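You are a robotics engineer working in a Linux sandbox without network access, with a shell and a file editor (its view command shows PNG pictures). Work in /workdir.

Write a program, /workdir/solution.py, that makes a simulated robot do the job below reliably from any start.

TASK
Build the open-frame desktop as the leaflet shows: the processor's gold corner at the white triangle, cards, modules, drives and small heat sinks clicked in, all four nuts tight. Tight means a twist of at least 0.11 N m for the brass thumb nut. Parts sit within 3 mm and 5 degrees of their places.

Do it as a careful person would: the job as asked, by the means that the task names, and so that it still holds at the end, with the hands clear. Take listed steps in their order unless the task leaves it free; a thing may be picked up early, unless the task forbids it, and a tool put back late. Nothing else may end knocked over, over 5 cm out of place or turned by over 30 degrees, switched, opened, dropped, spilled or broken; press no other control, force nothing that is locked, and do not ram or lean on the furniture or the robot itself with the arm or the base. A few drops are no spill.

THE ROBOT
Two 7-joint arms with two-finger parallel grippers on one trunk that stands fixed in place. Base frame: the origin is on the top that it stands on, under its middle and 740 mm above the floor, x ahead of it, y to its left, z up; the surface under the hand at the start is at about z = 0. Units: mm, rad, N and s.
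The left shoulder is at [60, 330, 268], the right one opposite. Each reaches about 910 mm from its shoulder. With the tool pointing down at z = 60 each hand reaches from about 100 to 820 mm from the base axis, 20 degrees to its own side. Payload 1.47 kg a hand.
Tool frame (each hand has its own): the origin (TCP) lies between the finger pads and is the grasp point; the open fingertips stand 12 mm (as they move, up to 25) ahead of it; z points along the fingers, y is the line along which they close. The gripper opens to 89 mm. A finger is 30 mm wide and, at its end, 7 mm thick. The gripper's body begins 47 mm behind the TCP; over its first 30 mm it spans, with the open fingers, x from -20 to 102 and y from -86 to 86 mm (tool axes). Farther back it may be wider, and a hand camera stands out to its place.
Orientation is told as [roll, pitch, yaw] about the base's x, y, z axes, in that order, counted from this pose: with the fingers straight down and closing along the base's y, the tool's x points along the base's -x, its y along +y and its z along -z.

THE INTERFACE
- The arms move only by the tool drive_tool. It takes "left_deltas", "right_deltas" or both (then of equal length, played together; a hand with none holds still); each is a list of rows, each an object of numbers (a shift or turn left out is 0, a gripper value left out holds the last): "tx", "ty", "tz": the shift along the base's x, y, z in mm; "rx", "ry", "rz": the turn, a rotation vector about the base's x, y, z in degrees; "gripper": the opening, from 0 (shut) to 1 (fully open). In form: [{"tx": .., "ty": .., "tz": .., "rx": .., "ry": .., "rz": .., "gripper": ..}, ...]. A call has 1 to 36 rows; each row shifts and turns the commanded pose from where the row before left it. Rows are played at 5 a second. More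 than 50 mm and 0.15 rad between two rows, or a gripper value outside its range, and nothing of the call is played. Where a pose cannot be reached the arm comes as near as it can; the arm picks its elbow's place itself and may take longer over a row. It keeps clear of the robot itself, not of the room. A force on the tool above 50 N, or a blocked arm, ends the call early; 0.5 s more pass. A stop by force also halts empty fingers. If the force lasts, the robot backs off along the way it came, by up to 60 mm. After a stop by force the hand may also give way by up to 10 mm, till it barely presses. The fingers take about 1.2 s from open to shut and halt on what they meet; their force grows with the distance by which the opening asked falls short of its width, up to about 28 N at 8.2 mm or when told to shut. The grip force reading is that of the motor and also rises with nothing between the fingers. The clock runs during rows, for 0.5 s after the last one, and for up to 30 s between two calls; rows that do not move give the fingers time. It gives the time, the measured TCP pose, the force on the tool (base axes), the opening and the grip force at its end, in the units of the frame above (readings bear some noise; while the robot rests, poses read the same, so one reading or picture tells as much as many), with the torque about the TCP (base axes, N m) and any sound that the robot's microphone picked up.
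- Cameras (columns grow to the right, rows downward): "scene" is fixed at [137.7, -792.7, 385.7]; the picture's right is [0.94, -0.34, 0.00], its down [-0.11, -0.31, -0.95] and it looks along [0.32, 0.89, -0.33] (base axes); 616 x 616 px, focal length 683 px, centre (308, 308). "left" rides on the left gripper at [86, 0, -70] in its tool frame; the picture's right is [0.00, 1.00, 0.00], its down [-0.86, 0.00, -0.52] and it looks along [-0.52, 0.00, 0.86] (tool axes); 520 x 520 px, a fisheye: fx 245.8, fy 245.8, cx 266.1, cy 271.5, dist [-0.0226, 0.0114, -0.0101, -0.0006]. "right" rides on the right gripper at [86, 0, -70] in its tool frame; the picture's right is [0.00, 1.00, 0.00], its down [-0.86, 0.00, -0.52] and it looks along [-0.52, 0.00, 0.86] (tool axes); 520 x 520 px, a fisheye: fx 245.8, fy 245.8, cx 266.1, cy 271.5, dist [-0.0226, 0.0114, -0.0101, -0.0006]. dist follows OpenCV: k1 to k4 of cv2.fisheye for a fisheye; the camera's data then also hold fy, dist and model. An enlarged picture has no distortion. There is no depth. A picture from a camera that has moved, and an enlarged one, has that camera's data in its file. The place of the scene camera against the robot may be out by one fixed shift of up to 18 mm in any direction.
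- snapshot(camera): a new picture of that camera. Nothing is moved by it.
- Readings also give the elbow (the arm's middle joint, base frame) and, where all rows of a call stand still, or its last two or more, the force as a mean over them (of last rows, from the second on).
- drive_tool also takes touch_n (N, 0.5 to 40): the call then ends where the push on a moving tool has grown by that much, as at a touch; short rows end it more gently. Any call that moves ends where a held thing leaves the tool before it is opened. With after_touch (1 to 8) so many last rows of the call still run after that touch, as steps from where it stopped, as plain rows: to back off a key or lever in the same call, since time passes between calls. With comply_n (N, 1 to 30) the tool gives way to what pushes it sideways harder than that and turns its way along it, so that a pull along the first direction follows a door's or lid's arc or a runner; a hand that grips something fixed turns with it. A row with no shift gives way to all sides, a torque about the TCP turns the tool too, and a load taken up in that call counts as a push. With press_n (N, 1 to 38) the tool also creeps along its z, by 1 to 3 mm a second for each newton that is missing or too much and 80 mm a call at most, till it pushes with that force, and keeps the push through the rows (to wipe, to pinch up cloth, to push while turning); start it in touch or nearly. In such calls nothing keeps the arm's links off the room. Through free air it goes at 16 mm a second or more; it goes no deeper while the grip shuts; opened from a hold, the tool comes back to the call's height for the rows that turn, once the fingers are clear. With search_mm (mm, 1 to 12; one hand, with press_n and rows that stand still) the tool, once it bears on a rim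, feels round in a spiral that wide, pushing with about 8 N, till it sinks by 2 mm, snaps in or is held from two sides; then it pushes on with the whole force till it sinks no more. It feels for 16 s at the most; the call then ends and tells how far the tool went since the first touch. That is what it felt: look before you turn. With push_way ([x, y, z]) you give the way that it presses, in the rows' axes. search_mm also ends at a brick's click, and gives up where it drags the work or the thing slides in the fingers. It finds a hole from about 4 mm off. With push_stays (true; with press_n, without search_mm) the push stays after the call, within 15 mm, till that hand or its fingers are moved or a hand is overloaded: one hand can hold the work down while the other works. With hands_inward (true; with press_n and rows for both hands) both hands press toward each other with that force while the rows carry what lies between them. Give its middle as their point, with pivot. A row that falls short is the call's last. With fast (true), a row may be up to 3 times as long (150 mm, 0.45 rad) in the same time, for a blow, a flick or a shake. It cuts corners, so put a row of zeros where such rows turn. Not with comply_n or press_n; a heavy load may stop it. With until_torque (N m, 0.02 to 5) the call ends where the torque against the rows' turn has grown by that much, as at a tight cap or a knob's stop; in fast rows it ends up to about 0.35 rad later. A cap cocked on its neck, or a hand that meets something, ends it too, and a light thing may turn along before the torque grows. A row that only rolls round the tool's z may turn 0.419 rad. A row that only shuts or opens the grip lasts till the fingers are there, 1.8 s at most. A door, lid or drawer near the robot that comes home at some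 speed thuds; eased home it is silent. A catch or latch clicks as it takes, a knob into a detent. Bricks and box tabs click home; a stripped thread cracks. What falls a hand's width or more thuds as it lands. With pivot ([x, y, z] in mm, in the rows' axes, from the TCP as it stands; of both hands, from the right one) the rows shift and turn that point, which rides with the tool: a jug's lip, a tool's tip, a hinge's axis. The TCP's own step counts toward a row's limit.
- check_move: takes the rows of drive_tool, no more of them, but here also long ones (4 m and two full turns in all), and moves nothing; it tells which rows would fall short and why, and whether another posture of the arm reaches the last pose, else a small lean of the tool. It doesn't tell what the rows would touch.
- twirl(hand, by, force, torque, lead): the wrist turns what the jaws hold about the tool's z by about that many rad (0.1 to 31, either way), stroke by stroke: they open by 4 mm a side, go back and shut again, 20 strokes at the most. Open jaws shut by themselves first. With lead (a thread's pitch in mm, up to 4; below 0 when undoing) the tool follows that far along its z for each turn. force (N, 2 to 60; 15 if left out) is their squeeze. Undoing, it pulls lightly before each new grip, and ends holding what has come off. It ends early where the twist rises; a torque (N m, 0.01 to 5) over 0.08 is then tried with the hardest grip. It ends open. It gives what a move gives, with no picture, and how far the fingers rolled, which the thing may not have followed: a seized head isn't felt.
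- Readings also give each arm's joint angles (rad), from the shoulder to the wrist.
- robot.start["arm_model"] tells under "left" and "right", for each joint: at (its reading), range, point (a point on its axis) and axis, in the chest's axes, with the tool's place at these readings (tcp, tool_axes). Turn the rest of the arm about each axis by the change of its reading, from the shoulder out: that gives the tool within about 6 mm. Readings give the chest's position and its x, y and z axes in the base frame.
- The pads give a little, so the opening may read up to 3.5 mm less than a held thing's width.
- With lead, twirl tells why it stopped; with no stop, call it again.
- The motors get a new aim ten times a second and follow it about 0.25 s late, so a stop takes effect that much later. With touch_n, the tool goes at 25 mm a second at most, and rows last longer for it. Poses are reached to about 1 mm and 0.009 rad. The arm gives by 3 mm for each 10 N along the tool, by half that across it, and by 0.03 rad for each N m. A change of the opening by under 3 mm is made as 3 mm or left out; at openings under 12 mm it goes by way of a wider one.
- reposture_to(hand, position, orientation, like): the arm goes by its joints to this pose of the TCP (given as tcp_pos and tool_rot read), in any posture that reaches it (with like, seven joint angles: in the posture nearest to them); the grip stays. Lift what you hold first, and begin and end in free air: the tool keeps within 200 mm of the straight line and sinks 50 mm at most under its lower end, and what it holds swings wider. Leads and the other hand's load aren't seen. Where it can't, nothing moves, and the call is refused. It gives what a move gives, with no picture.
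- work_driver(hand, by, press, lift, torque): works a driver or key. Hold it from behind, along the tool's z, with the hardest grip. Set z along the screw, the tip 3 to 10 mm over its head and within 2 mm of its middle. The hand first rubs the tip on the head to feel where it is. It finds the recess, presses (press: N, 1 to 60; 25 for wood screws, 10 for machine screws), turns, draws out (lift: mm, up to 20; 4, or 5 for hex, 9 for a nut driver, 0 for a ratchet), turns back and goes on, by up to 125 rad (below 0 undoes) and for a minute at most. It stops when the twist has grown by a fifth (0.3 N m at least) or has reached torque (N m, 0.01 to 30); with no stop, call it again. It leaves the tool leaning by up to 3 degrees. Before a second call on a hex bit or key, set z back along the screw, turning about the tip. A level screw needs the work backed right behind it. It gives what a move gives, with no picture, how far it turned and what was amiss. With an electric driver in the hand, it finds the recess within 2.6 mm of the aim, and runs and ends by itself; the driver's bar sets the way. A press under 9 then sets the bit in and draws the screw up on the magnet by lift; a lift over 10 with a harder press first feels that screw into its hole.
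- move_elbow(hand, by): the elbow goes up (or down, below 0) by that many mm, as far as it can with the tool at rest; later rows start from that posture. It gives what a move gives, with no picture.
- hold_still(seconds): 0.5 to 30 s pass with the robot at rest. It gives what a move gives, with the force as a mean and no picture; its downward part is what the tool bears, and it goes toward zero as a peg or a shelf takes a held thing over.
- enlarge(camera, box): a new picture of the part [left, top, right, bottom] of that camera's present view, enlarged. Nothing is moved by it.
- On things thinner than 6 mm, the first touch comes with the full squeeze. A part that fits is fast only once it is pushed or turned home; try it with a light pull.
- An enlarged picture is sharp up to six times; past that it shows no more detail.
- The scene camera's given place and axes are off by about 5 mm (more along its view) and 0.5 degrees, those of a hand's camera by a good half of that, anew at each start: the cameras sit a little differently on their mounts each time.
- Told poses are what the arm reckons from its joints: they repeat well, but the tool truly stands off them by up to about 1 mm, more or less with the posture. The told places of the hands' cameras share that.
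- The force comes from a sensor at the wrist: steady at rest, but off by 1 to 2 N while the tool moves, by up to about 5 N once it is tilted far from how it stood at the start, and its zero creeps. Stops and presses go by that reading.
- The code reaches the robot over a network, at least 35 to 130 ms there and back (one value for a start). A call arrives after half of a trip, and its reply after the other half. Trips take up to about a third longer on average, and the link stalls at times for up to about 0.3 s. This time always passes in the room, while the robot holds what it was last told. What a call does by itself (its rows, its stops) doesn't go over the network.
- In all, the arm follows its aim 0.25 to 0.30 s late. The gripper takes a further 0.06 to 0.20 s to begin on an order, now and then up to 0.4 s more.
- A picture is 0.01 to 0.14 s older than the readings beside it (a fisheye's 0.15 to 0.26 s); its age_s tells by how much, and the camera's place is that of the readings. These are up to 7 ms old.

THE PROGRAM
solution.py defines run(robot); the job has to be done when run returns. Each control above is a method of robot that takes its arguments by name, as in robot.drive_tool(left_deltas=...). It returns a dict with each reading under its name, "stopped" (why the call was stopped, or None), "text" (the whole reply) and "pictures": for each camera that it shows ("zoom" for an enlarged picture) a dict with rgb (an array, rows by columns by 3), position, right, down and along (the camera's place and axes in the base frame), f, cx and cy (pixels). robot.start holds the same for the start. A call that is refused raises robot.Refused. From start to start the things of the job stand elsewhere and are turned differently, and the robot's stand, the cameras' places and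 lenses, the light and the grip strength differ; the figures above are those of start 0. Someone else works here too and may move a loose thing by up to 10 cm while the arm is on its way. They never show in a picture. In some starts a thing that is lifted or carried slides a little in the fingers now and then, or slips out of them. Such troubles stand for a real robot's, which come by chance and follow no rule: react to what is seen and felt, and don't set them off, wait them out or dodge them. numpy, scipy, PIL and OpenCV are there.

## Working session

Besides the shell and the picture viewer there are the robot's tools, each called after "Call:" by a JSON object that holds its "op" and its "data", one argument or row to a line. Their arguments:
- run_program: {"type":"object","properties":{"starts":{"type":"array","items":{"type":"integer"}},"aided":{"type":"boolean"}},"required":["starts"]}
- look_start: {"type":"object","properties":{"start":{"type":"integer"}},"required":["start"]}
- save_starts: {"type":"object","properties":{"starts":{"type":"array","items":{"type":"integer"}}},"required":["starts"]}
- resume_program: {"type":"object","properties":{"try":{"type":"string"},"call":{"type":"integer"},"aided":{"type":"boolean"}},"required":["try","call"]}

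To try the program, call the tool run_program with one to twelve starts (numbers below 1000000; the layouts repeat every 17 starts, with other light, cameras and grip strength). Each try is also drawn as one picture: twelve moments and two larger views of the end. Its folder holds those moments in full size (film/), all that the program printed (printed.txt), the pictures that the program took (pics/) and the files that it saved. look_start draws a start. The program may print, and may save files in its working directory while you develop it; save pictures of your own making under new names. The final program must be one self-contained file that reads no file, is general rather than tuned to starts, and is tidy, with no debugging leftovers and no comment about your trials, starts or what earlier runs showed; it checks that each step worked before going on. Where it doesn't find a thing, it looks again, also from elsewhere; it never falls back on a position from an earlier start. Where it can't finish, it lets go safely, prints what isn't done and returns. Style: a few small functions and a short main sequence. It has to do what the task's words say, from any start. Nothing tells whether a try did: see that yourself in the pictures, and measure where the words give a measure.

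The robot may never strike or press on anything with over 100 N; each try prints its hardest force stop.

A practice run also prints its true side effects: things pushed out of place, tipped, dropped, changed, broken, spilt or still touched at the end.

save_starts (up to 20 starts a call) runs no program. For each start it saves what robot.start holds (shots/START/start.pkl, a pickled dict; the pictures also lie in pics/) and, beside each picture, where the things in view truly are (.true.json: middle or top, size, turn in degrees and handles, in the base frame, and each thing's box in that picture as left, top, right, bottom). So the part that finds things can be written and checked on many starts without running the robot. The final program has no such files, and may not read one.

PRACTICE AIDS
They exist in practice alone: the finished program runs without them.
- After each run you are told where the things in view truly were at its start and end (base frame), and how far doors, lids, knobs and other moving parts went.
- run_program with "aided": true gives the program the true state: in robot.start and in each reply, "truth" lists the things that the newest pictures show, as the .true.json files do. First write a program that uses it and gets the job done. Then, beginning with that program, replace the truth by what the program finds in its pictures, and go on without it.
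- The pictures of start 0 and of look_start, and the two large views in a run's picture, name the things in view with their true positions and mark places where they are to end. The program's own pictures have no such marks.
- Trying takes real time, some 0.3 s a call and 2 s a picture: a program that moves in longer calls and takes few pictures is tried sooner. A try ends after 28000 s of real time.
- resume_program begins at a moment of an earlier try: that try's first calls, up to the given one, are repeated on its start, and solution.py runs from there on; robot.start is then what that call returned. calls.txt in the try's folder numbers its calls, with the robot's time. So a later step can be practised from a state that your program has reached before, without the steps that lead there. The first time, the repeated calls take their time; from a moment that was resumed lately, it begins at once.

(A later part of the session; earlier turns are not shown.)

```bash
cd /workdir; cat src/a_geometry.py src/b_shapes.py src/d_arm.py
```

```text
"""Builds the open-frame desktop with two arms, their hand cameras and a box model of every part.

Units are mm, rad and N. Poses are 4 x 4 matrices, often stacked; "a_in_b" is the pose of a in the axes of b.
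"""
import collections
import contextlib
import copy
import itertools
from dataclasses import dataclass, field
from functools import cached_property, lru_cache

import cv2
import numpy as np
from scipy.spatial import ConvexHull
from scipy.spatial.transform import Rotation

RNG = np.random.default_rng(0)
X, Y, Z = np.eye(3)
DEG = np.pi / 180


class Trouble(Exception):
    """A step that did not work."""


class Refusal(Trouble):
    """A call that the robot did not take."""


# ---------------------------------------------------------------- geometry

def unit(v):
    return v / np.maximum(np.linalg.norm(v, axis=-1, keepdims=True), 1e-9)


def pose(shift=(0, 0, 0), turn=(0, 0, 0)):
    """Pose from a shift and a rotation vector."""
    shift, turn = np.broadcast_arrays(np.asarray(shift, float), np.asarray(turn, float))
    out = np.zeros(shift.shape[:-1] + (4, 4))
    out[..., :3, :3] = Rotation.from_rotvec(turn.reshape(-1, 3).copy()).as_matrix().reshape(shift.shape + (3,))
    out[..., :3, 3], out[..., 3, 3] = shift, 1
    return out


def pose_of_axes(origin, x, y, z):
    return np.vstack([np.column_stack([x, y, z, origin]), [0, 0, 0, 1]]).astype(float)


def inv(poses):
    return np.linalg.inv(poses)


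def turn_of(poses):
    return Rotation.from_matrix(poses[..., :3, :3].reshape(-1, 3, 3)).as_rotvec().reshape(poses.shape[:-2] + (3,))


def turned(poses, vectors):
    return vectors @ np.swapaxes(poses[..., :3, :3], -1, -2)


def placed(poses, points):
    return turned(poses, points) + (poses[..., None, :3, 3] if np.ndim(points) > 1 else poses[..., :3, 3])


def nudged(poses, steps):
    """Poses shifted along and turned about the outer axes, each about its own origin."""
    out = pose(turn=steps[..., 3:]) @ poses
    out[..., :3, 3] = poses[..., :3, 3] + steps[..., :3]
    return out


def step_between(start, goal):
    """The step by which nudged takes start to goal."""
    return np.concatenate([goal[..., :3, 3] - start[..., :3, 3], turn_of(goal @ inv(start))], -1)


def ring(middle, radius, count=8):
    angles = np.arange(count) * 2 * np.pi / count
    return middle + radius * np.c_[np.cos(angles), np.sin(angles), 0 * angles]


def turns_about(axis, count):
    return pose(turn=np.arange(count)[:, None] * 2 * np.pi / count * axis)


def raised(poses, height):
    return pose(height * Z) @ poses


def backed(tools, distance):
    return tools @ pose(-distance * Z)


@dataclass
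class Boxes:
    """Rounded boxes: the poses of their middles (..., n, 4, 4), half sizes (n, 3) and rounding radii (n)."""
    poses: np.ndarray
    half: np.ndarray
    radius: np.ndarray

    @staticmethod
    def of(rows):
        """From rows of x0, x1, y0, y1, z0, z1 and, if wanted, a radius that is added all round."""
        rows = np.array([tuple(row) + (0,) * (7 - len(row)) for row in rows], float).reshape(-1, 7)
        low, high = rows[:, 0:6:2], rows[:, 1:6:2]
        return Boxes(pose((low + high) / 2), np.abs(high - low) / 2, rows[:, 6])

    def at(self, poses):
        return Boxes(poses[..., None, :, :] @ self.poses, self.half, self.radius)

    def __add__(self, other):
        stack = np.broadcast_shapes(self.poses.shape[:-3], other.poses.shape[:-3])
        poses = [np.broadcast_to(b.poses, stack + b.poses.shape[-3:]) for b in (self, other)]
        return Boxes(np.concatenate(poses, -3), np.vstack([self.half, other.half]), np.r_[self.radius, other.radius])

    def __getitem__(self, which):
        return Boxes(self.poses[..., which, :, :], self.half[which], self.radius[which])

    def extent(self):
        return np.einsum("...nij,nj->...ni", np.abs(self.poses[..., :3, :3]), self.half) + self.radius[:, None]

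    def clearance(self, other, limit=30.0):
        """The least gap to the other boxes, up to limit, for each set in the stack; below 0 they overlap."""
        stack = np.broadcast_shapes(self.poses.shape[:-3], other.poses.shape[:-3])
        count = int(np.prod(stack))
        a, b, a_extent, b_extent = (np.broadcast_to(v, stack + v.shape[-n:]).reshape((count,) + v.shape[-n:]) for v, n in
                                    ((self.poses, 3), (other.poses, 3), (self.extent() + limit, 2), (other.extent(), 2)))
        (a_low, a_high), (b_low, b_high) = ((p[..., :3, 3] - e, p[..., :3, 3] + e) for p, e in ((a, a_extent), (b, b_extent)))
        gaps = np.full(count, float(limit))
        for first in range(0, count if len(self.half) else 0, 200):
            some = slice(first, first + 200)
            s, j = np.nonzero(((b_low[some] < a_high[some].max(1)[:, None]) & (b_high[some] > a_low[some].min(1)[:, None])).all(2))
            s += first
            pairs, i = np.nonzero(((b_low[s, j, None] < a_high[s]) & (b_high[s, j, None] > a_low[s])).all(2))
            s, j = s[pairs], j[pairs]
            np.minimum.at(gaps, s, box_gap(a[s, i], self.half[i], b[s, j], other.half[j]) - self.radius[i] - other.radius[j])
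        return gaps.reshape(stack)


def box_gap(a, a_half, b, b_half):
    """The widest gap between paired boxes along their separating axes."""
    b_axes = np.swapaxes(b[:, :3, :3], 1, 2) @ a[:, :3, :3]
    offset = np.einsum("ni,nij->nj", b[:, :3, 3] - a[:, :3, 3], a[:, :3, :3])
    a_axes = np.broadcast_to(np.eye(3), b_axes.shape)
    near_b = offset
    for _ in range(2):
        near_a = np.clip(near_b, -a_half, a_half)
        along_b = np.clip(np.einsum("nij,nj->ni", b_axes, near_a - offset), -b_half, b_half)
        near_b = offset + np.einsum("ni,nij->nj", along_b, b_axes)
    crossed = np.cross(a_axes[:, :, None], b_axes[:, None]).reshape(-1, 9, 3)
    axes = unit(np.concatenate([a_axes, b_axes, crossed, (near_b - near_a)[:, None]], 1) + 1e-7)
    reach = np.abs(axes) @ a_half[..., None] + np.abs(axes @ np.swapaxes(b_axes, 1, 2)) @ b_half[..., None]
    return (np.abs(axes @ offset[..., None]) - reach)[..., 0].max(1, initial=-np.inf)
# ---------------------------------------------------------------- shapes

# Colours as they show beside the table's blue: red, green, blue, then how far hue and brightness may differ.
COLOURS = {"table": (95, 122, 150, 0.06, 0.4), "grey": (128, 138, 144, 0.07, 0.42), "black": (24, 29, 34, 0.08, 0.45),
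           "white": (180, 185, 186, 0.08, 0.42), "dark": (48, 56, 64, 0.07, 0.5), "green": (34, 86, 54, 0.17, 0.42),
           "gold": (180, 155, 50, 0.22, 0.5), "brass": (112, 90, 30, 0.24, 0.5), "yellow": (100, 95, 26, 0.22, 0.5),
           "red": (145, 32, 29, 0.3, 0.5), "blue": (24, 64, 140, 0.2, 0.5), "orange": (215, 130, 48, 0.2, 0.45),
           "teal": (42, 160, 165, 0.2, 0.45), "purple": (125, 70, 178, 0.18, 0.45), "steel": (85, 95, 104, 0.08, 0.9),
           "ochre": (118, 102, 42, 0.26, 0.55), "any": (110, 120, 125, 0.6, 1.0)}
PALETTE = np.array(list(COLOURS.values()))


def prism(colour, outline, low, high, axis=2):
    """A convex outline drawn out along an axis: its colour and its two rings of corners."""
    return colour, np.array([np.roll(np.c_[outline, np.full(len(outline), h)], axis + 1, 1) for h in (low, high)], float)


def box(colour, x0, x1, y0, y1, z0, z1):
    return prism(colour, [(x0, y0), (x1, y0), (x1, y1), (x0, y1)], z0, z1)


def block(colour, x, y, x_size, y_size, z0, z1):
    return box(colour, x - x_size / 2, x + x_size / 2, y - y_size / 2, y + y_size / 2, z0, z1)


def rod(colour, u, v, radius, low, high, axis=2):
    return prism(colour, ring((u, v, 0), 1.01 * radius, 16)[:, :2], low, high, axis)


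def moved(solids, place):
    return [(colour, placed(place, rings)) for colour, rings in solids]


def massive(solids):
    """The corners of the solids, but for mere markings."""
    return [rings for _, rings in solids if np.ptp(rings, axis=(0, 1)).min() > 0.6]


def bounds(solids):
    return Boxes.of(np.c_[rings.min((0, 1)), rings.max((0, 1))].ravel() for rings in massive(solids))


class Shape:
    """Convex solids, with points spread over their edges and faces."""

    def __init__(self, solids):
        self.solids = solids
        self.corners = np.vstack([rings.reshape(-1, 3) for _, rings in solids])
        self.low, self.high = self.corners.min(0), self.corners.max(0)
        self.middle, self.radius = (self.low + self.high) / 2, np.linalg.norm(self.high - self.low) / 2
        self.faces, self.first_faces, colours = [], [], []
        for colour, (low, high) in solids:
            self.first_faces.append(len(self.faces))
            self.faces += [low, high] + list(np.stack([low, np.roll(low, 1, 0), np.roll(high, 1, 0), high], 1))
            colours += [list(COLOURS).index(colour)] * (len(low) + 2)
        self.colours = np.array(colours)
        self.owners = np.searchsorted(self.first_faces, np.arange(len(colours)), "right") - 1
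        normals = unit(np.array([np.cross(face[1] - face[0], face[2] - face[0]) for face in self.faces]))
        middles = np.array([face.mean(0) for face in self.faces])
        outward = middles - np.array([rings.mean((0, 1)) for _, rings in solids])[self.owners]
        self.normals = normals * np.sign((normals * outward).sum(1))[:, None]
        self.offsets = (self.normals * middles).sum(1)

    def depth_inside(self, points):
        return -np.maximum.reduceat(points @ self.normals.T - self.offsets, self.first_faces, 1).min(1)

    @cached_property
    def edges(self):
        """Points on the edges, and the edges' directions."""
        ends = np.concatenate([np.stack(pair, 1) for _, (low, high) in self.solids for pair in
                               ((low, np.roll(low, 1, 0)), (high, np.roll(high, 1, 0)), (low, high))])
        shares = np.concatenate([np.repeat((1, 1, 4 / max(4, len(low))), len(low)) for _, (low, _) in self.solids])
        lengths = np.linalg.norm(ends[:, 1] - ends[:, 0], axis=1) * shares
        marks = np.arange(0.3, lengths.sum(), max(np.sqrt(self.radius) / 6, lengths.sum() / 6000))
        which = np.searchsorted(np.cumsum(lengths), marks)
        along = unit(ends[which, 1] - ends[which, 0])
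        points = ends[which, 1] - along * ((np.cumsum(lengths)[which] - marks) / shares[which])[:, None]
        free = self.depth_inside(points) < 0.02
        return points[free], along[free]

    @cached_property
    def skin(self):
        """Points spread evenly over the open surface, and the faces that they lie on."""
        fans = [(k, face[0], face[i], face[i + 1]) for k, face in enumerate(self.faces) for i in range(1, len(face) - 1)]
        faces, a, b, c = (np.array(column) for column in zip(*fans))
        areas = np.linalg.norm(np.cross(b - a, c - a), axis=1)
        which = RNG.choice(len(fans), 2500, p=areas / areas.sum())
        points = (RNG.dirichlet((1, 1, 1), len(which))[..., None] * np.stack([a, b, c], 1)[which]).sum(1)
        free = np.all([self.depth_inside(points + lift * self.normals[faces[which]]) < 0 for lift in (0.3, 2.5)], 0)
        return points[free], faces[which][free]

    def cast(self, origin, rays):
        """How far rays from the origin go till they meet the shape, and the faces that they meet."""
        depths, faces = np.full(len(rays), np.inf), np.zeros(len(rays), int)
        slabs = (np.array([self.low, self.high])[:, None] - origin) / (rays + 1e-12)
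        near = np.flatnonzero(slabs.min(0).max(1) <= slabs.max(0).min(1) + 0.01)
        if len(near):
            rates = self.normals.astype(np.float32) @ rays[near].T.astype(np.float32) + np.float32(1e-12)
            steps = (self.offsets - self.normals @ origin).astype(np.float32)[:, None] / rates
            entries = np.where(rates < 0, steps, np.float32(-1))
            entry = np.maximum.reduceat(entries, self.first_faces)
            leave = np.minimum.reduceat(np.where(rates > 0, steps, np.float32(1e9)), self.first_faces)
            entry[(entry > leave) | (entry < 0)] = np.inf
            depths[near] = entry.min(0)
            faces[near] = ((entries == entry.min(0)) & (self.owners[:, None] == entry.argmin(0))).argmax(0)
        return depths, faces
# ---------------------------------------------------------------- the arms

OPEN = 89.0
TOOL_DOWN = pose(turn=np.pi * Y)
# The right arm's links when it stands straight up, from its foot: the joint that carries each, and its box.
LINKS = [(0, (0, 0, 0, 0, -50, 270, 50)), (0, (-20, 20, -20, 20, -35, -30, 44)), (1, (-15, 15, -15, 85, 253, 283, 38)),
         (2, (-20, 20, 85, 95, 243, 392, 28)), (2, (-10, 10, -10, 85, 355, 390, 32)), (3, (0, 0, 0, 10, 400, 520, 44)),
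         (3, (25, 70, -85, 45, 540, 578, 32)), (4, (-40, 45, -85, -80, 575, 665, 32)),
         (4, (-37, -13, -80, 12, 645, 665, 32)), (4, (-25, -25, 0, 0, 660, 770, 44)),
         (5, (-43, -7, -65, -50, 815, 922, 24)), (6, (-110, -13, -35, 33, 892, 915, 30)),
         (6, (-101, -101, 0, 0, 895, 985, 41)), (6, (-70, -70, 0, 0, 930, 940, 40))]
PALM = [(-5, 5, -33, 33, -100, -67, 20), (-7, 7, -22, 22, -125, -110, 30), (-58, -28, -18, 18, -131, -84),
        (0, 0, -20, 20, -165, -160, 38), (74, 102, -13, 13, -100, -62), (35, 80, -4, 4, -130, -90)]
TRUNK = [(0, 0, 0, 0, 0, 80, 48), (-110, 35, -15, 15, 110, 135, 15), (-70, -70, 0, 0, 100, 700, 30)]


def fingertip(gap):
    """How far the fingertips stand ahead of the TCP."""
    return np.sqrt(55 ** 2 - (gap / 2 - 9) ** 2) - 30


def finger_rows(gap):
    y, tip = gap / 2, fingertip(gap)
    rows = [(-15, 15, y, y + 7, tip - 40, tip), (-9, 9, y + 7, y + 14, tip - 45, tip - 11),
            (-15, 15, min(y + 3, 14), y + 18, -60, tip - 54), (-15, 15, y + 3, y + 18, tip - 54, tip - 40),
            (-10, 10, y + 14, y + 33, tip - 72, tip - 50), (-8, 8, y + 25, y + 52 - gap / 9, -95, tip - 62)]
    return [(x0, x1, side * y0, side * y1, z0, z1) for x0, x1, y0, y1, z0, z1 in rows for side in (1, -1)]


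def hand_boxes(gap, slack=0.0):
    """The room that the hand takes up as each finger opens by slack."""
    ends = np.array([finger_rows(gap), finger_rows(min(gap + 2 * slack, OPEN))]).reshape(2, -1, 3, 2)
    return Boxes.of(list(np.stack([ends.min((0, 3)), ends.max((0, 3))], -1).reshape(-1, 6)) + PALM)


def between_fingers(gap):
    return Boxes.of([(-15, 15, -gap / 2 - 1, gap / 2 + 1, fingertip(gap) - 40, fingertip(gap))])


@lru_cache(maxsize=8)
def hand_shape(gap):
    """The parts of the hand that its own camera sees."""
    return Shape([box("dark", *row) for row in finger_rows(gap)[:10] + [(-28, 28, -55, 55, -130, -45)]])


def downward(position, yaw):
    return pose(position, np.multiply.outer(yaw, Z)) @ TOOL_DOWN


class Kinematics:
    """One arm's joints and links, for stacks of joint angles."""

    def __init__(self, start, side):
        model = start["arm_model"][side]
        chest = pose_of_axes(start["chest position"], *start["chest axes"])
        self.limits = np.array(model["range"]).T
        self.points, self.axes = placed(chest, np.array(model["point"])), turned(chest, unit(np.array(model["axis"])))
        self.zero, self.tcp = np.array(model["at"]), chest @ pose_of_axes(model["tcp"], *model["tool_axes"])
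        self.foot = self.points[0] * [1, 1, 0]
        self.rolling = np.eye(7)[6] * (self.axes[6] @ self.tcp[:3, 2]).round()  # the joints' change as the tool rolls
        self.carriers = [joint for joint, _ in LINKS]
        self.links = Boxes.of(row for _, row in LINKS)
        self.links.poses[:, 1, 3] *= self.axes[0, 2].round()
        self.links = self.links.at(pose(self.foot))
        self.links.poses = inv(self.frames(np.zeros(7))[self.carriers]) @ self.links.poses

    def frames(self, joints):
        """How the foot and each of the seven links have moved."""
        moves = pose(turn=(joints - self.zero)[..., None] * self.axes)
        moves[..., :3, 3] = self.points - np.einsum("...nij,nj->...ni", moves[..., :3, :3], self.points)
        frames = [np.broadcast_to(np.eye(4), moves.shape[:-3] + (4, 4))]
        for joint in range(7):
            frames.append(frames[-1] @ moves[..., joint, :, :])
        return np.stack(frames, -3)

    def tool(self, joints):
        return self.frames(joints)[..., 7, :, :] @ self.tcp

    def link_boxes(self, joints):
        return Boxes(self.frames(joints)[..., self.carriers, :, :] @ self.links.poses, self.links.half, self.links.radius)

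    def solve(self, tools, joints, swivel=None, rounds=25):
        """Joint angles for the tool poses, from a first guess, and whether they reach them."""
        joints = np.array(np.broadcast_to(joints, tools.shape[:-2] + (7,)))
        weights = np.r_[np.full(3, 1 / 300), 1, 1, 1]
        for turn in range(rounds + 1):
            frames = self.frames(joints)
            tool = frames[..., 7, :, :] @ self.tcp
            error = step_between(tool, tools) * weights
            if turn == rounds:
                break
            axes = np.einsum("...nij,nj->...ni", frames[..., :7, :3, :3], self.axes)
            points = np.einsum("...nij,nj->...ni", frames[..., :7, :3, :3], self.points) + frames[..., :7, :3, 3]
            rates = np.concatenate([np.cross(axes, tool[..., None, :3, 3] - points), axes], -1) * weights
            inverse = rates @ inv(np.swapaxes(rates, -1, -2) @ rates + 2e-4 * np.eye(6))
            wish = np.zeros_like(joints)
            if swivel is not None and turn < rounds - 4:
                wish[..., 2] = 0.7 * (swivel - joints[..., 2])
            step = wish + (inverse @ (error[..., None] - np.swapaxes(rates, -1, -2) @ wish[..., None]))[..., 0]
            joints = joints + step / np.maximum(1, np.abs(step[..., :6]).max(-1, keepdims=True) / 0.5)
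            joints[..., :6] = np.clip(joints[..., :6], self.limits[0, :6] + 0.06, self.limits[1, :6] - 0.06)
        if swivel is not None:
            joints[..., 6] = (joints[..., 6] + np.pi) % (2 * np.pi) - np.pi
        inside = (np.abs(joints[..., 6]) < self.limits[1, 6] - 0.1) & (joints[..., 3] > 0.4)
        return joints, inside & (np.abs(error).max(-1) < 1e-3)

    def guess(self, tools, swivel, twist):
        """A first guess of the joint angles, with the elbow up."""
        wrist = backed(tools, 240)[..., :3, 3] - self.foot
        bearing = np.arctan2(wrist[..., 1], wrist[..., 0]) * self.axes[0, 2]
        joints = np.tile([0, 0, swivel, 1.9, twist, 1.2, 0], bearing.shape + (1,))
        joints[..., 0] = bearing - swivel
        joints[..., 6] = turn_of(inv(self.tool(joints)) @ tools)[..., 2] * self.rolling[6]
        return joints
```

```bash
cd /workdir; cat src/e_robot.py src/h_bench.py src/j_plan.py
```

```text
POSTURES = [(0, 0), (0.6, 0), (-0.6, 0), (0, 1.5), (0, -1.5), (1.1, 0), (-1.1, 0)]  # elbow swivel, wrist twist
PARKED = np.array([0, -0.8, 0, 1.7, 0, 1.65, 0])
NO_BOXES = Boxes.of([])


def strain(joints):
    """How awkward postures are."""
    return (np.abs(joints[..., 2]) + np.abs(joints[..., 4]) + np.abs(joints[..., 6]) / 2) / 4 + 0.15 / np.abs(joints[..., 5])


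class Arm(Kinematics):
    """One arm: its readings, its hand camera and its moves."""

    def __init__(self, robot, side):
        super().__init__(robot.start, side)
        self.robot, self.side = robot, side
        self.other, self.held, self.held_gap, self.clicks = None, None, 0.0, 0
        self.read(robot.start)
        self.aim = self.place
        self.mount = np.eye(4)  # the camera's true pose in its told one
        self.tint = tint_of(robot.start["pictures"][side]["rgb"][:345])
        self.first_view = self.view_of(robot.start["pictures"][side])

    def read(self, reply):
        self.joints, self.gap = np.array(reply[self.side + "_joint angles"]), reply[self.side + "_finger_gap"]
        turn = Rotation.from_euler("xyz", reply[self.side + "_tool_rot"]).as_rotvec()
        self.place = pose(reply[self.side + "_tcp_pos"], turn) @ TOOL_DOWN
        self.force = np.array(reply[self.side + "_contact_force"])

    def call(self, control, **arguments):
        try:
            reply = getattr(self.robot, control)(**arguments)
        except self.robot.Refused as refusal:
            raise Refusal(f"{control} was refused: {refusal}") from None
        self.read(reply)
        self.other.read(reply)
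        self.clicks += "snap" in reply.get("heard", "")
        if reply["stopped"] or control == "twirl" or "press_n" in arguments:
            self.aim = self.place
        for arm in (self, self.other):
            if arm.held and arm.gap < arm.held_gap / 2:
                raise Trouble(f"the {arm.lose().name} slipped out of the fingers")
        return reply

    def lose(self):
        """Takes note that the held part now lies somewhere below the hand."""
        part, self.held = self.held, None
        part.put(raised(part.place, -part.outline()[:, 2].min()))
        part.strayed = True
        return part

    def hand(self):
        """The hand and what it holds, in the tool's axes."""
        return hand_boxes(self.gap) + (self.held.body.at(self.held.local) if self.held else NO_BOXES)

    def boxes(self, joints):
        return self.link_boxes(joints) + hand_boxes(self.gap).at(self.tool(joints))

    def room_for(self, joints, hand, scene):
        """The clearance of the arm, and of a hand on it, from the scene and from the arm itself."""
        links, hand = self.link_boxes(joints), hand.at(self.tool(joints))
        upper, fore = links[:5], links[10:]
        return np.minimum.reduce([links[2:].clearance(scene) - 8, hand.clearance(scene),
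                                  (hand + fore).clearance(upper) - 8, hand.clearance(links[5:10]) - 8])

    def postures(self, stops, hand, scene, margin):
        """For each of many ways, a posture at its first stop from which the tool gets to the others; and whether there is one."""
        joints, found = np.zeros((len(stops[0]), 7)), np.zeros(len(stops[0]), bool)
        for swivel, twist in POSTURES:
            left = np.flatnonzero(~found)
            for k, tools in enumerate(stops):
                if len(left) and k == 0:
                    bent, reached = self.solve(tools[left], self.guess(tools[left], swivel, twist), swivel)
                    joints[left] = bent
                elif len(left):
                    bent, reached = self.solve(tools[left], joints[left], rounds=8)
                if len(left):
                    left = left[reached][self.room_for(bent[reached], NO_BOXES if k else hand, scene) >= (0 if k else margin)]
            found[left] = True
        return joints, found

    def route(self, goal, scene):
        """Postures by way of which the arm gets to the goal without touching anything."""
        hand, ends = self.hand(), np.array([self.joints, goal])
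        margin = min(20, self.room_for(ends, hand, scene).min() - 1.5)

        def free(a, b):
            steps = np.linspace(a, b, 2 + int(np.abs(b - a).max() / 0.04))
            return self.room_for(steps, hand, scene).min() >= margin

        def detours(end, spread):
            shifts = np.array([(0, 0, 0), (0, 0, 50), (0, 0, 110), (0, 0, 190)] * 3, float)
            shifts[4:] += RNG.normal(0, spread, (8, 3))
            vias, reached = self.solve(pose(shifts) @ self.tool(end), end, rounds=10)
            return [end] + [via for via in vias[1:][reached[1:]] if free(end, via)]

        if free(*ends):
            return [goal]
        for spread in (40, 80, 120, 120):
            pairs = itertools.product(detours(ends[0], spread), detours(ends[1], spread))
            for a, b in sorted(pairs, key=lambda vias: np.abs(np.diff([ends[0], *vias, goal], axis=0)).sum())[1:50]:
                if free(a, b):
                    return [via for via in (a, b) if np.abs(via - ends).max(1).min() > 1e-6] + [goal]
        raise Trouble(f"there is no free way for the {self.side} arm")

    def travel(self, goal, scene):
        if np.abs(goal - self.joints).max() > 0.04:
            for joints in self.route(goal, scene):
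                self.swing(joints)

    def swing(self, goal, splits=3):
        """Goes straight by the joints: in stages, where the tool would stray far or the robot refuses the whole way."""
        tools = self.tool(np.linspace(self.joints, goal, 13))
        path, chord = tools[:, :3, 3], np.linspace(*tools[[0, -1], :3, 3], 13)
        reply = None
        if not splits or np.linalg.norm(path - chord, axis=1).max() < 120 and path[:, 2].min() > chord[:, 2].min() - 35:
            turn = Rotation.from_matrix((tools[-1] @ inv(TOOL_DOWN))[:3, :3]).as_euler("xyz")
            with contextlib.suppress(Refusal) if splits else contextlib.nullcontext():
                reply = self.call("reposture_to", hand=self.side, position=path[-1].tolist(), orientation=turn.tolist(), like=goal.tolist())
        if reply is None:
            self.swing((self.joints + goal) / 2, splits - 1)
            self.swing(goal, splits - 1)
        elif reply["stopped"]:
            raise Trouble(reply["stopped"])
        else:
            self.aim = tools[-1]

    def drive(self, rows, **options):
        return self.call("drive_tool", **{self.side + "_deltas": rows}, **options)

    def slide(self, goal, speed=150, **options):
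        """Takes the tool along a straight line. Tells whether it got there."""
        step = step_between(self.aim, goal)
        count = int(np.clip(np.ceil(max(np.linalg.norm(step[:3]) * 5 / speed, np.linalg.norm(step[3:]) / 0.12)), 1, 36))
        row = dict(zip(("tx", "ty", "tz", "rx", "ry", "rz"), (np.r_[step[:3], step[3:] / DEG] / count).tolist()))
        self.aim = goal
        return not self.drive([row] * count, **options)["stopped"]

    def lower(self, depth, speed=12):
        """Lowers the hand till it touches something. Tells whether it did."""
        return not self.slide(raised(self.aim, -depth), speed, touch_n=4)

    def press(self, force):
        """Pushes straight down in small steps, till something clicks, gives way or bears the force; then eases off."""
        clicks, start, idle = self.clicks, self.place, self.force
        for _ in range(18):
            push, drift = self.force - idle, step_between(start, self.place)[:3]
            if self.clicks > clicks or push[2] > force - 1.5 or drift[2] < -3:
                break
            step = np.r_[np.clip(0.1 * push[:2] - 0.7 * drift[:2], -1, 1), -min(2 + push[2] / 4, 4, 0.4 * (force - push[2]))]
            self.slide(pose(step) @ self.aim)
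        self.slide(self.place, speed=30)

    def feel_round(self, radius):
        self.drive([{"tz": 0}] * 5, press_n=10, push_way=[0, 0, -1], search_mm=radius)

    def rock(self, point, turn):
        """Pushes down while the tool turns about a point: to one side, to the other and back."""
        rows = [dict(zip(("rx", "ry", "rz"), (way * turn / DEG / 4).tolist())) for way in np.repeat((0, 1, -1, -1, 1), 4)]
        self.drive(rows, press_n=12, push_way=[0, 0, -1], pivot=(point - self.place[:3, 3]).tolist())

    def open_to(self, gap):
        self.drive([{"gripper": float(np.clip(gap / OPEN, 0, 1))}])

    def view_of(self, picture, points=None):
        return View(picture, self.mount, self.tint, [(hand_shape(round(self.gap)), self.place)], (self, self.joints, points))

    def look_at(self, points, widest=170):
        """An enlarged picture that holds the points."""
        self.call("hold_still", seconds=0.5)
        pixels = pixels_of(self.first_view.lens, placed(inv(self.place @ CAMERA_IN_TOOL @ self.mount), points)).clip(60, 460)
        middle, half = (pixels.max(0) + pixels.min(0)) / 2, np.clip(np.ptp(pixels, axis=0).max() / 2, 42, widest)
        box = np.r_[middle - half, middle + half].clip(20, 500)
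        return self.view_of(self.robot.enlarge(camera=self.side, box=box.tolist())["pictures"]["zoom"], points)

    def viewpoint(self, target, distance, scene, unlike=(), heading=None):
        """A posture from which the camera sees the target from above, if possible from a new side."""
        count = 160
        lean, bearing = 40 * DEG * RNG.random(count), 2 * np.pi * RNG.random(count)
        sights = pose(turn=lean[:, None] * np.c_[np.cos(bearing), np.sin(bearing), np.zeros(count)])
        yaw = 2 * np.pi * RNG.random(count) if heading is None else heading + RNG.normal(0, 0.2, count)
        cameras = pose(target) @ sights @ backed(downward(np.zeros(3), yaw), distance) @ pose(turn=np.pi / 2 * Z)
        tools = cameras @ pose(turn=-16 * DEG * X) @ inv(CAMERA_IN_TOOL)
        joints, found = self.postures([tools], self.hand(), scene, 20)
        ray = Boxes.of([(0, 0, 0, 0, 60, distance - 130, 12)]).at(cameras)
        found &= np.minimum(ray.clearance(scene), ray.clearance(self.link_boxes(joints)) - 15) > 0
        cost = 2 * lean + 0.3 * np.abs(joints - self.joints).max(1) + np.abs(joints[:, 2]) / 2
        for view in unlike:
            cost += 4 * np.maximum(0, 0.55 - np.arccos(unit(target - view.camera[:3, 3]) @ cameras[:, :3, 2].T * 0.9999))
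        if not found.any():
            raise Trouble(f"the {self.side} camera has no view of {np.round(target)}")
        return joints[np.argmin(np.where(found, cost, np.inf))]
# ---------------------------------------------------------------- the bench

class Bench:
    """The two arms, the room and the things in it."""

    def __init__(self, robot):
        self.arms = left, right = Arm(robot, "left"), Arm(robot, "right")
        left.other, right.other = right, left
        self.frame, self.leaflet = Thing("frame", FRAME, FRAME_BODY), Thing("leaflet", LEAFLET, LEAFLET_BODY)
        self.racks = (Rack("parts rack", PARTS_RACK, [(drive(colour), holder) for colour, holder in DRIVE_HOLDERS.items()]),
                      Rack("card rack", CARD_RACK, [(MEMORY, holder) for holder in MEMORY_HOLDERS.values()]))
        self.steps = leaflet_steps(*self.racks)
        self.parts = [part for step in self.steps for part in step]
        self.first_views = []
        self.set_walls(680, table_edge([left.first_view], 1, 420) - 8)
        self.unknown = Boxes.of([(150, 900, -900, 900, 0, 115), (500, 900, -300, 500, 0, 270), (-200, 150, -900, 900, 0, 60)])

    def set_walls(self, back, left):
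        self.back, self.left = back, left
        self.room = Boxes.of(TRUNK + [(-400, 1000, -900, 900, -200, 0), (back, 1000, -900, 900, 0, 1200),
                                      (-400, 1000, left, 1000, 0, 1200), (-400, 130, left - 25, left, 260, 1200)])
        self.walls = Shape([box("grey", back, 1200, -1200, 1200, -1, 800), box("grey", -1200, 1200, left, 1200, -1, 800),
                            box("grey", -1200, -40, -1200, 1200, -1, 0), rod("grey", 0, 0, 52, 0, 150)]
                           + [rod("white", *arm.foot[:2], 66, 0, 150) for arm in self.arms]), np.eye(4)

    def found(self, *without):
        things = self.frame, self.leaflet, *self.racks, *self.parts
        return [thing for thing in things if thing.local is not None and thing not in without]

    def sights(self, *without):
        return [thing.sight for thing in self.found(*without)]

    def bodies(self, *without):
        return sum((thing.body.at(thing.place) for thing in self.found(*without)), self.room)

    def scene(self, arm, *without, parked=False):
        """All that the arm must keep clear of, with the other arm where it is or parked."""
        return self.bodies(arm.held, *without) + self.unknown + arm.other.boxes(PARKED if parked else arm.other.joints)

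    def park(self, arm):
        arm.travel(PARKED, self.scene(arm))

    def go(self, arm, joints):
        """Takes an arm to a posture, with the other one out of the way."""
        self.park(arm.other)
        arm.travel(joints, self.scene(arm))

    def look(self, points, distance, unlike=(), heading=None, arms=None):
        """A view of the points, by the nearest arm that can get one, with an empty hand if possible."""
        target = points.mean(0)
        for arm in arms or sorted(self.arms, key=lambda arm: (bool(arm.held), np.linalg.norm(arm.foot - target))):
            with contextlib.suppress(Trouble):
                self.go(arm, arm.viewpoint(target, distance, self.scene(arm, parked=True), unlike, heading))
                return arm.look_at(points)
        raise Trouble(f"no camera gets a view of {np.round(target)}")

    def look_again(self, view):
        arm, joints, points = view.station
        self.go(arm, joints)
        if arm.gap < OPEN - 3:
            arm.open_to(OPEN)
        return arm.look_at(points)
# ---------------------------------------------------------------- choosing grips

APPROACH = 65.0  # how far short of a grip the hand stops to look
LIFT = 60.0
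HOVER = 40.0  # how far above its seat's mouth a part stops
HANDOVER = 3.0  # the cost of passing a part to the other hand


def kinds_of(tools, costs):
    """The usable grips from the cheapest on, the cheapest one of each way of turning the hand, and each grip's way."""
    order = np.argsort(costs)[:np.isfinite(costs).sum()]
    _, firsts, kinds = np.unique(tools[order, :3, :3].round(2) + 0, axis=0, return_index=True, return_inverse=True)
    return order, order[firsts], kinds.ravel()


def usable(bench, arm, part, grips, place, stops_of, most_lean):
    """The cost of each grip with the part at a place, infinite where the arm cannot use it, and the postures to arrive in."""
    scene, tools = bench.scene(arm, part, parked=True), place @ grips.tools
    lean = np.arccos(np.clip(-tools[:, 2, 2], -1, 1))
    upright, gaps, joints = (lean < most_lean) & np.isfinite(grips.costs), np.zeros(len(tools)), np.zeros((len(tools), 7))
    gaps[upright] = grips[upright].clearance(place, scene)
    costs = np.where(gaps > 0.8, grips.costs + 1.5 / np.maximum(gaps, 0.8) + 3 * (lean / most_lean) ** 1.5, np.inf)
    order, firsts, kinds = kinds_of(tools, costs)
    if len(order):
        postures, found = arm.postures(stops_of(tools[firsts]), hand_boxes(30), scene, 5)
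        costs[order] += np.where(found, strain(postures) + part.mishaps[arm] / 2, np.inf)[kinds]
        joints[order] = postures[kinds]
    return Grips(grips.tools, grips.widths, costs), joints


def at_pick(bench, arm, part, grips):
    return usable(bench, arm, part, grips, part.place, lambda tools: [backed(tools, APPROACH), tools, raised(tools, LIFT)], 80 * DEG)


def at_seat(bench, arm, part, grips):
    """The cost of setting the part in with each grip, the best of its seats for that, and the postures to arrive in."""
    def stops(tools):
        return [raised(tools, part.depth + HOVER), tools, backed(tools, APPROACH)]

    options = [usable(bench, arm, part, grips, bench.frame.place @ seat, stops, 50 * DEG) for seat in part.seats]
    costs, joints = np.array([option.costs for option, _ in options]), np.array([joints for _, joints in options])
    costs += np.linalg.norm(placed(inv(part.seat) @ part.seats[:, None] @ grips.tools, 15 * Z)[..., :2], axis=-1) / 30
    best = costs.argmin(0)
    return costs.min(0), part.seats[best], joints[best, np.arange(len(best))]


def handed_on(part, grips):
    """The part's grips with the cost of taking it over from one of the given grips, and from which."""
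    firsts = kinds_of(grips.tools, grips.costs)[1]
    givers = firsts[np.argsort(grips.costs[firsts] + RNG.random(len(firsts)))[:30]]
    costs = np.full((len(givers), len(part.grips.costs)), np.inf)
    for row, giver in zip(costs, givers):
        apart = part.grips.tools[:, :3, 2] @ grips.tools[giver, :3, 2] < 0.3
        gaps = part.grips[apart].clearance(np.eye(4), hand_boxes(grips.widths[giver], SLACK).at(grips.tools[giver]))
        row[apart] = np.where(gaps > 2, grips.costs[giver] + HANDOVER + 4 / np.maximum(gaps, 2), np.inf)
    return Grips(part.grips.tools, part.grips.widths, part.grips.costs + costs.min(0)), givers[costs.argmin(0)]


def choose(bench, part, options):
    """From pairs of an arm and its possible grips: the best arm, and the grips by which the part goes from hand to hand."""
    best, least = None, np.inf
    stages = [(arm, [grips], []) for arm, grips in options]
    for first, layers, links in stages:
        if np.isfinite(layers[-1].costs).any():
            costs = at_seat(bench, first.other if len(links) % 2 else first, part, layers[-1])[0]
            if costs.min() < least:
                chain = [np.argmin(costs + 0.1 * RNG.random(len(costs)))]
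                for link in links[::-1]:
                    chain.insert(0, link[chain[0]])
                best, least = (first, [layer[[k]] for layer, k in zip(layers, chain)]), costs.min()
            if len(links) < 2 and layers[-1].costs.min() + HANDOVER + 2 < least:
                takers, link = handed_on(part, layers[-1])
                stages.append((first, layers + [takers], links + [link]))
    if best is None:
        raise Trouble(f"no grip gets the {part.name} into its place")
    return best


def meeting(bench, giver, part, grip):
    """Postures of both arms in which the giver shows the part, and the other hand stands ready for the grip."""
    taker, count = giver.other, 3000
    places = pose(RNG.uniform((220, -150, 130), (450, 200, 320), (count, 3)), Rotation.random(count, RNG).as_rotvec())
    gives, takes = places @ inv(part.local), places @ grip.tools[0]
    natural = sum(tools[:, :3, 2] @ unit(np.array([100, -arm.foot[1], -400])) for arm, tools in ((giver, gives), (taker, takes)))
    chosen = np.argsort(-natural)[:120]
    gives, takes, scene = gives[chosen], takes[chosen], bench.scene(giver, parked=True)
    give_joints, given = giver.postures([gives, backed(gives, APPROACH)], giver.hand(), scene, 20)
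    take_joints, taken = taker.postures([backed(takes, APPROACH), takes], hand_boxes(grip.widths[0], SLACK),
                                        bench.scene(taker, part, parked=True), 20)
    closed = taker.solve(takes, take_joints, rounds=8)[0]
    room = np.minimum(giver.boxes(give_joints).clearance(taker.link_boxes(closed)),
                      giver.link_boxes(give_joints).clearance(taker.boxes(closed)))
    costs = np.where(given & taken & (room > 15), strain(give_joints) + strain(take_joints) + places[chosen, 2, 3] / 200, np.inf)
    if np.isinf(costs.min()):
        raise Trouble(f"the hands cannot meet at the {part.name}")
    return give_joints[costs.argmin()], take_joints[costs.argmin()]
```

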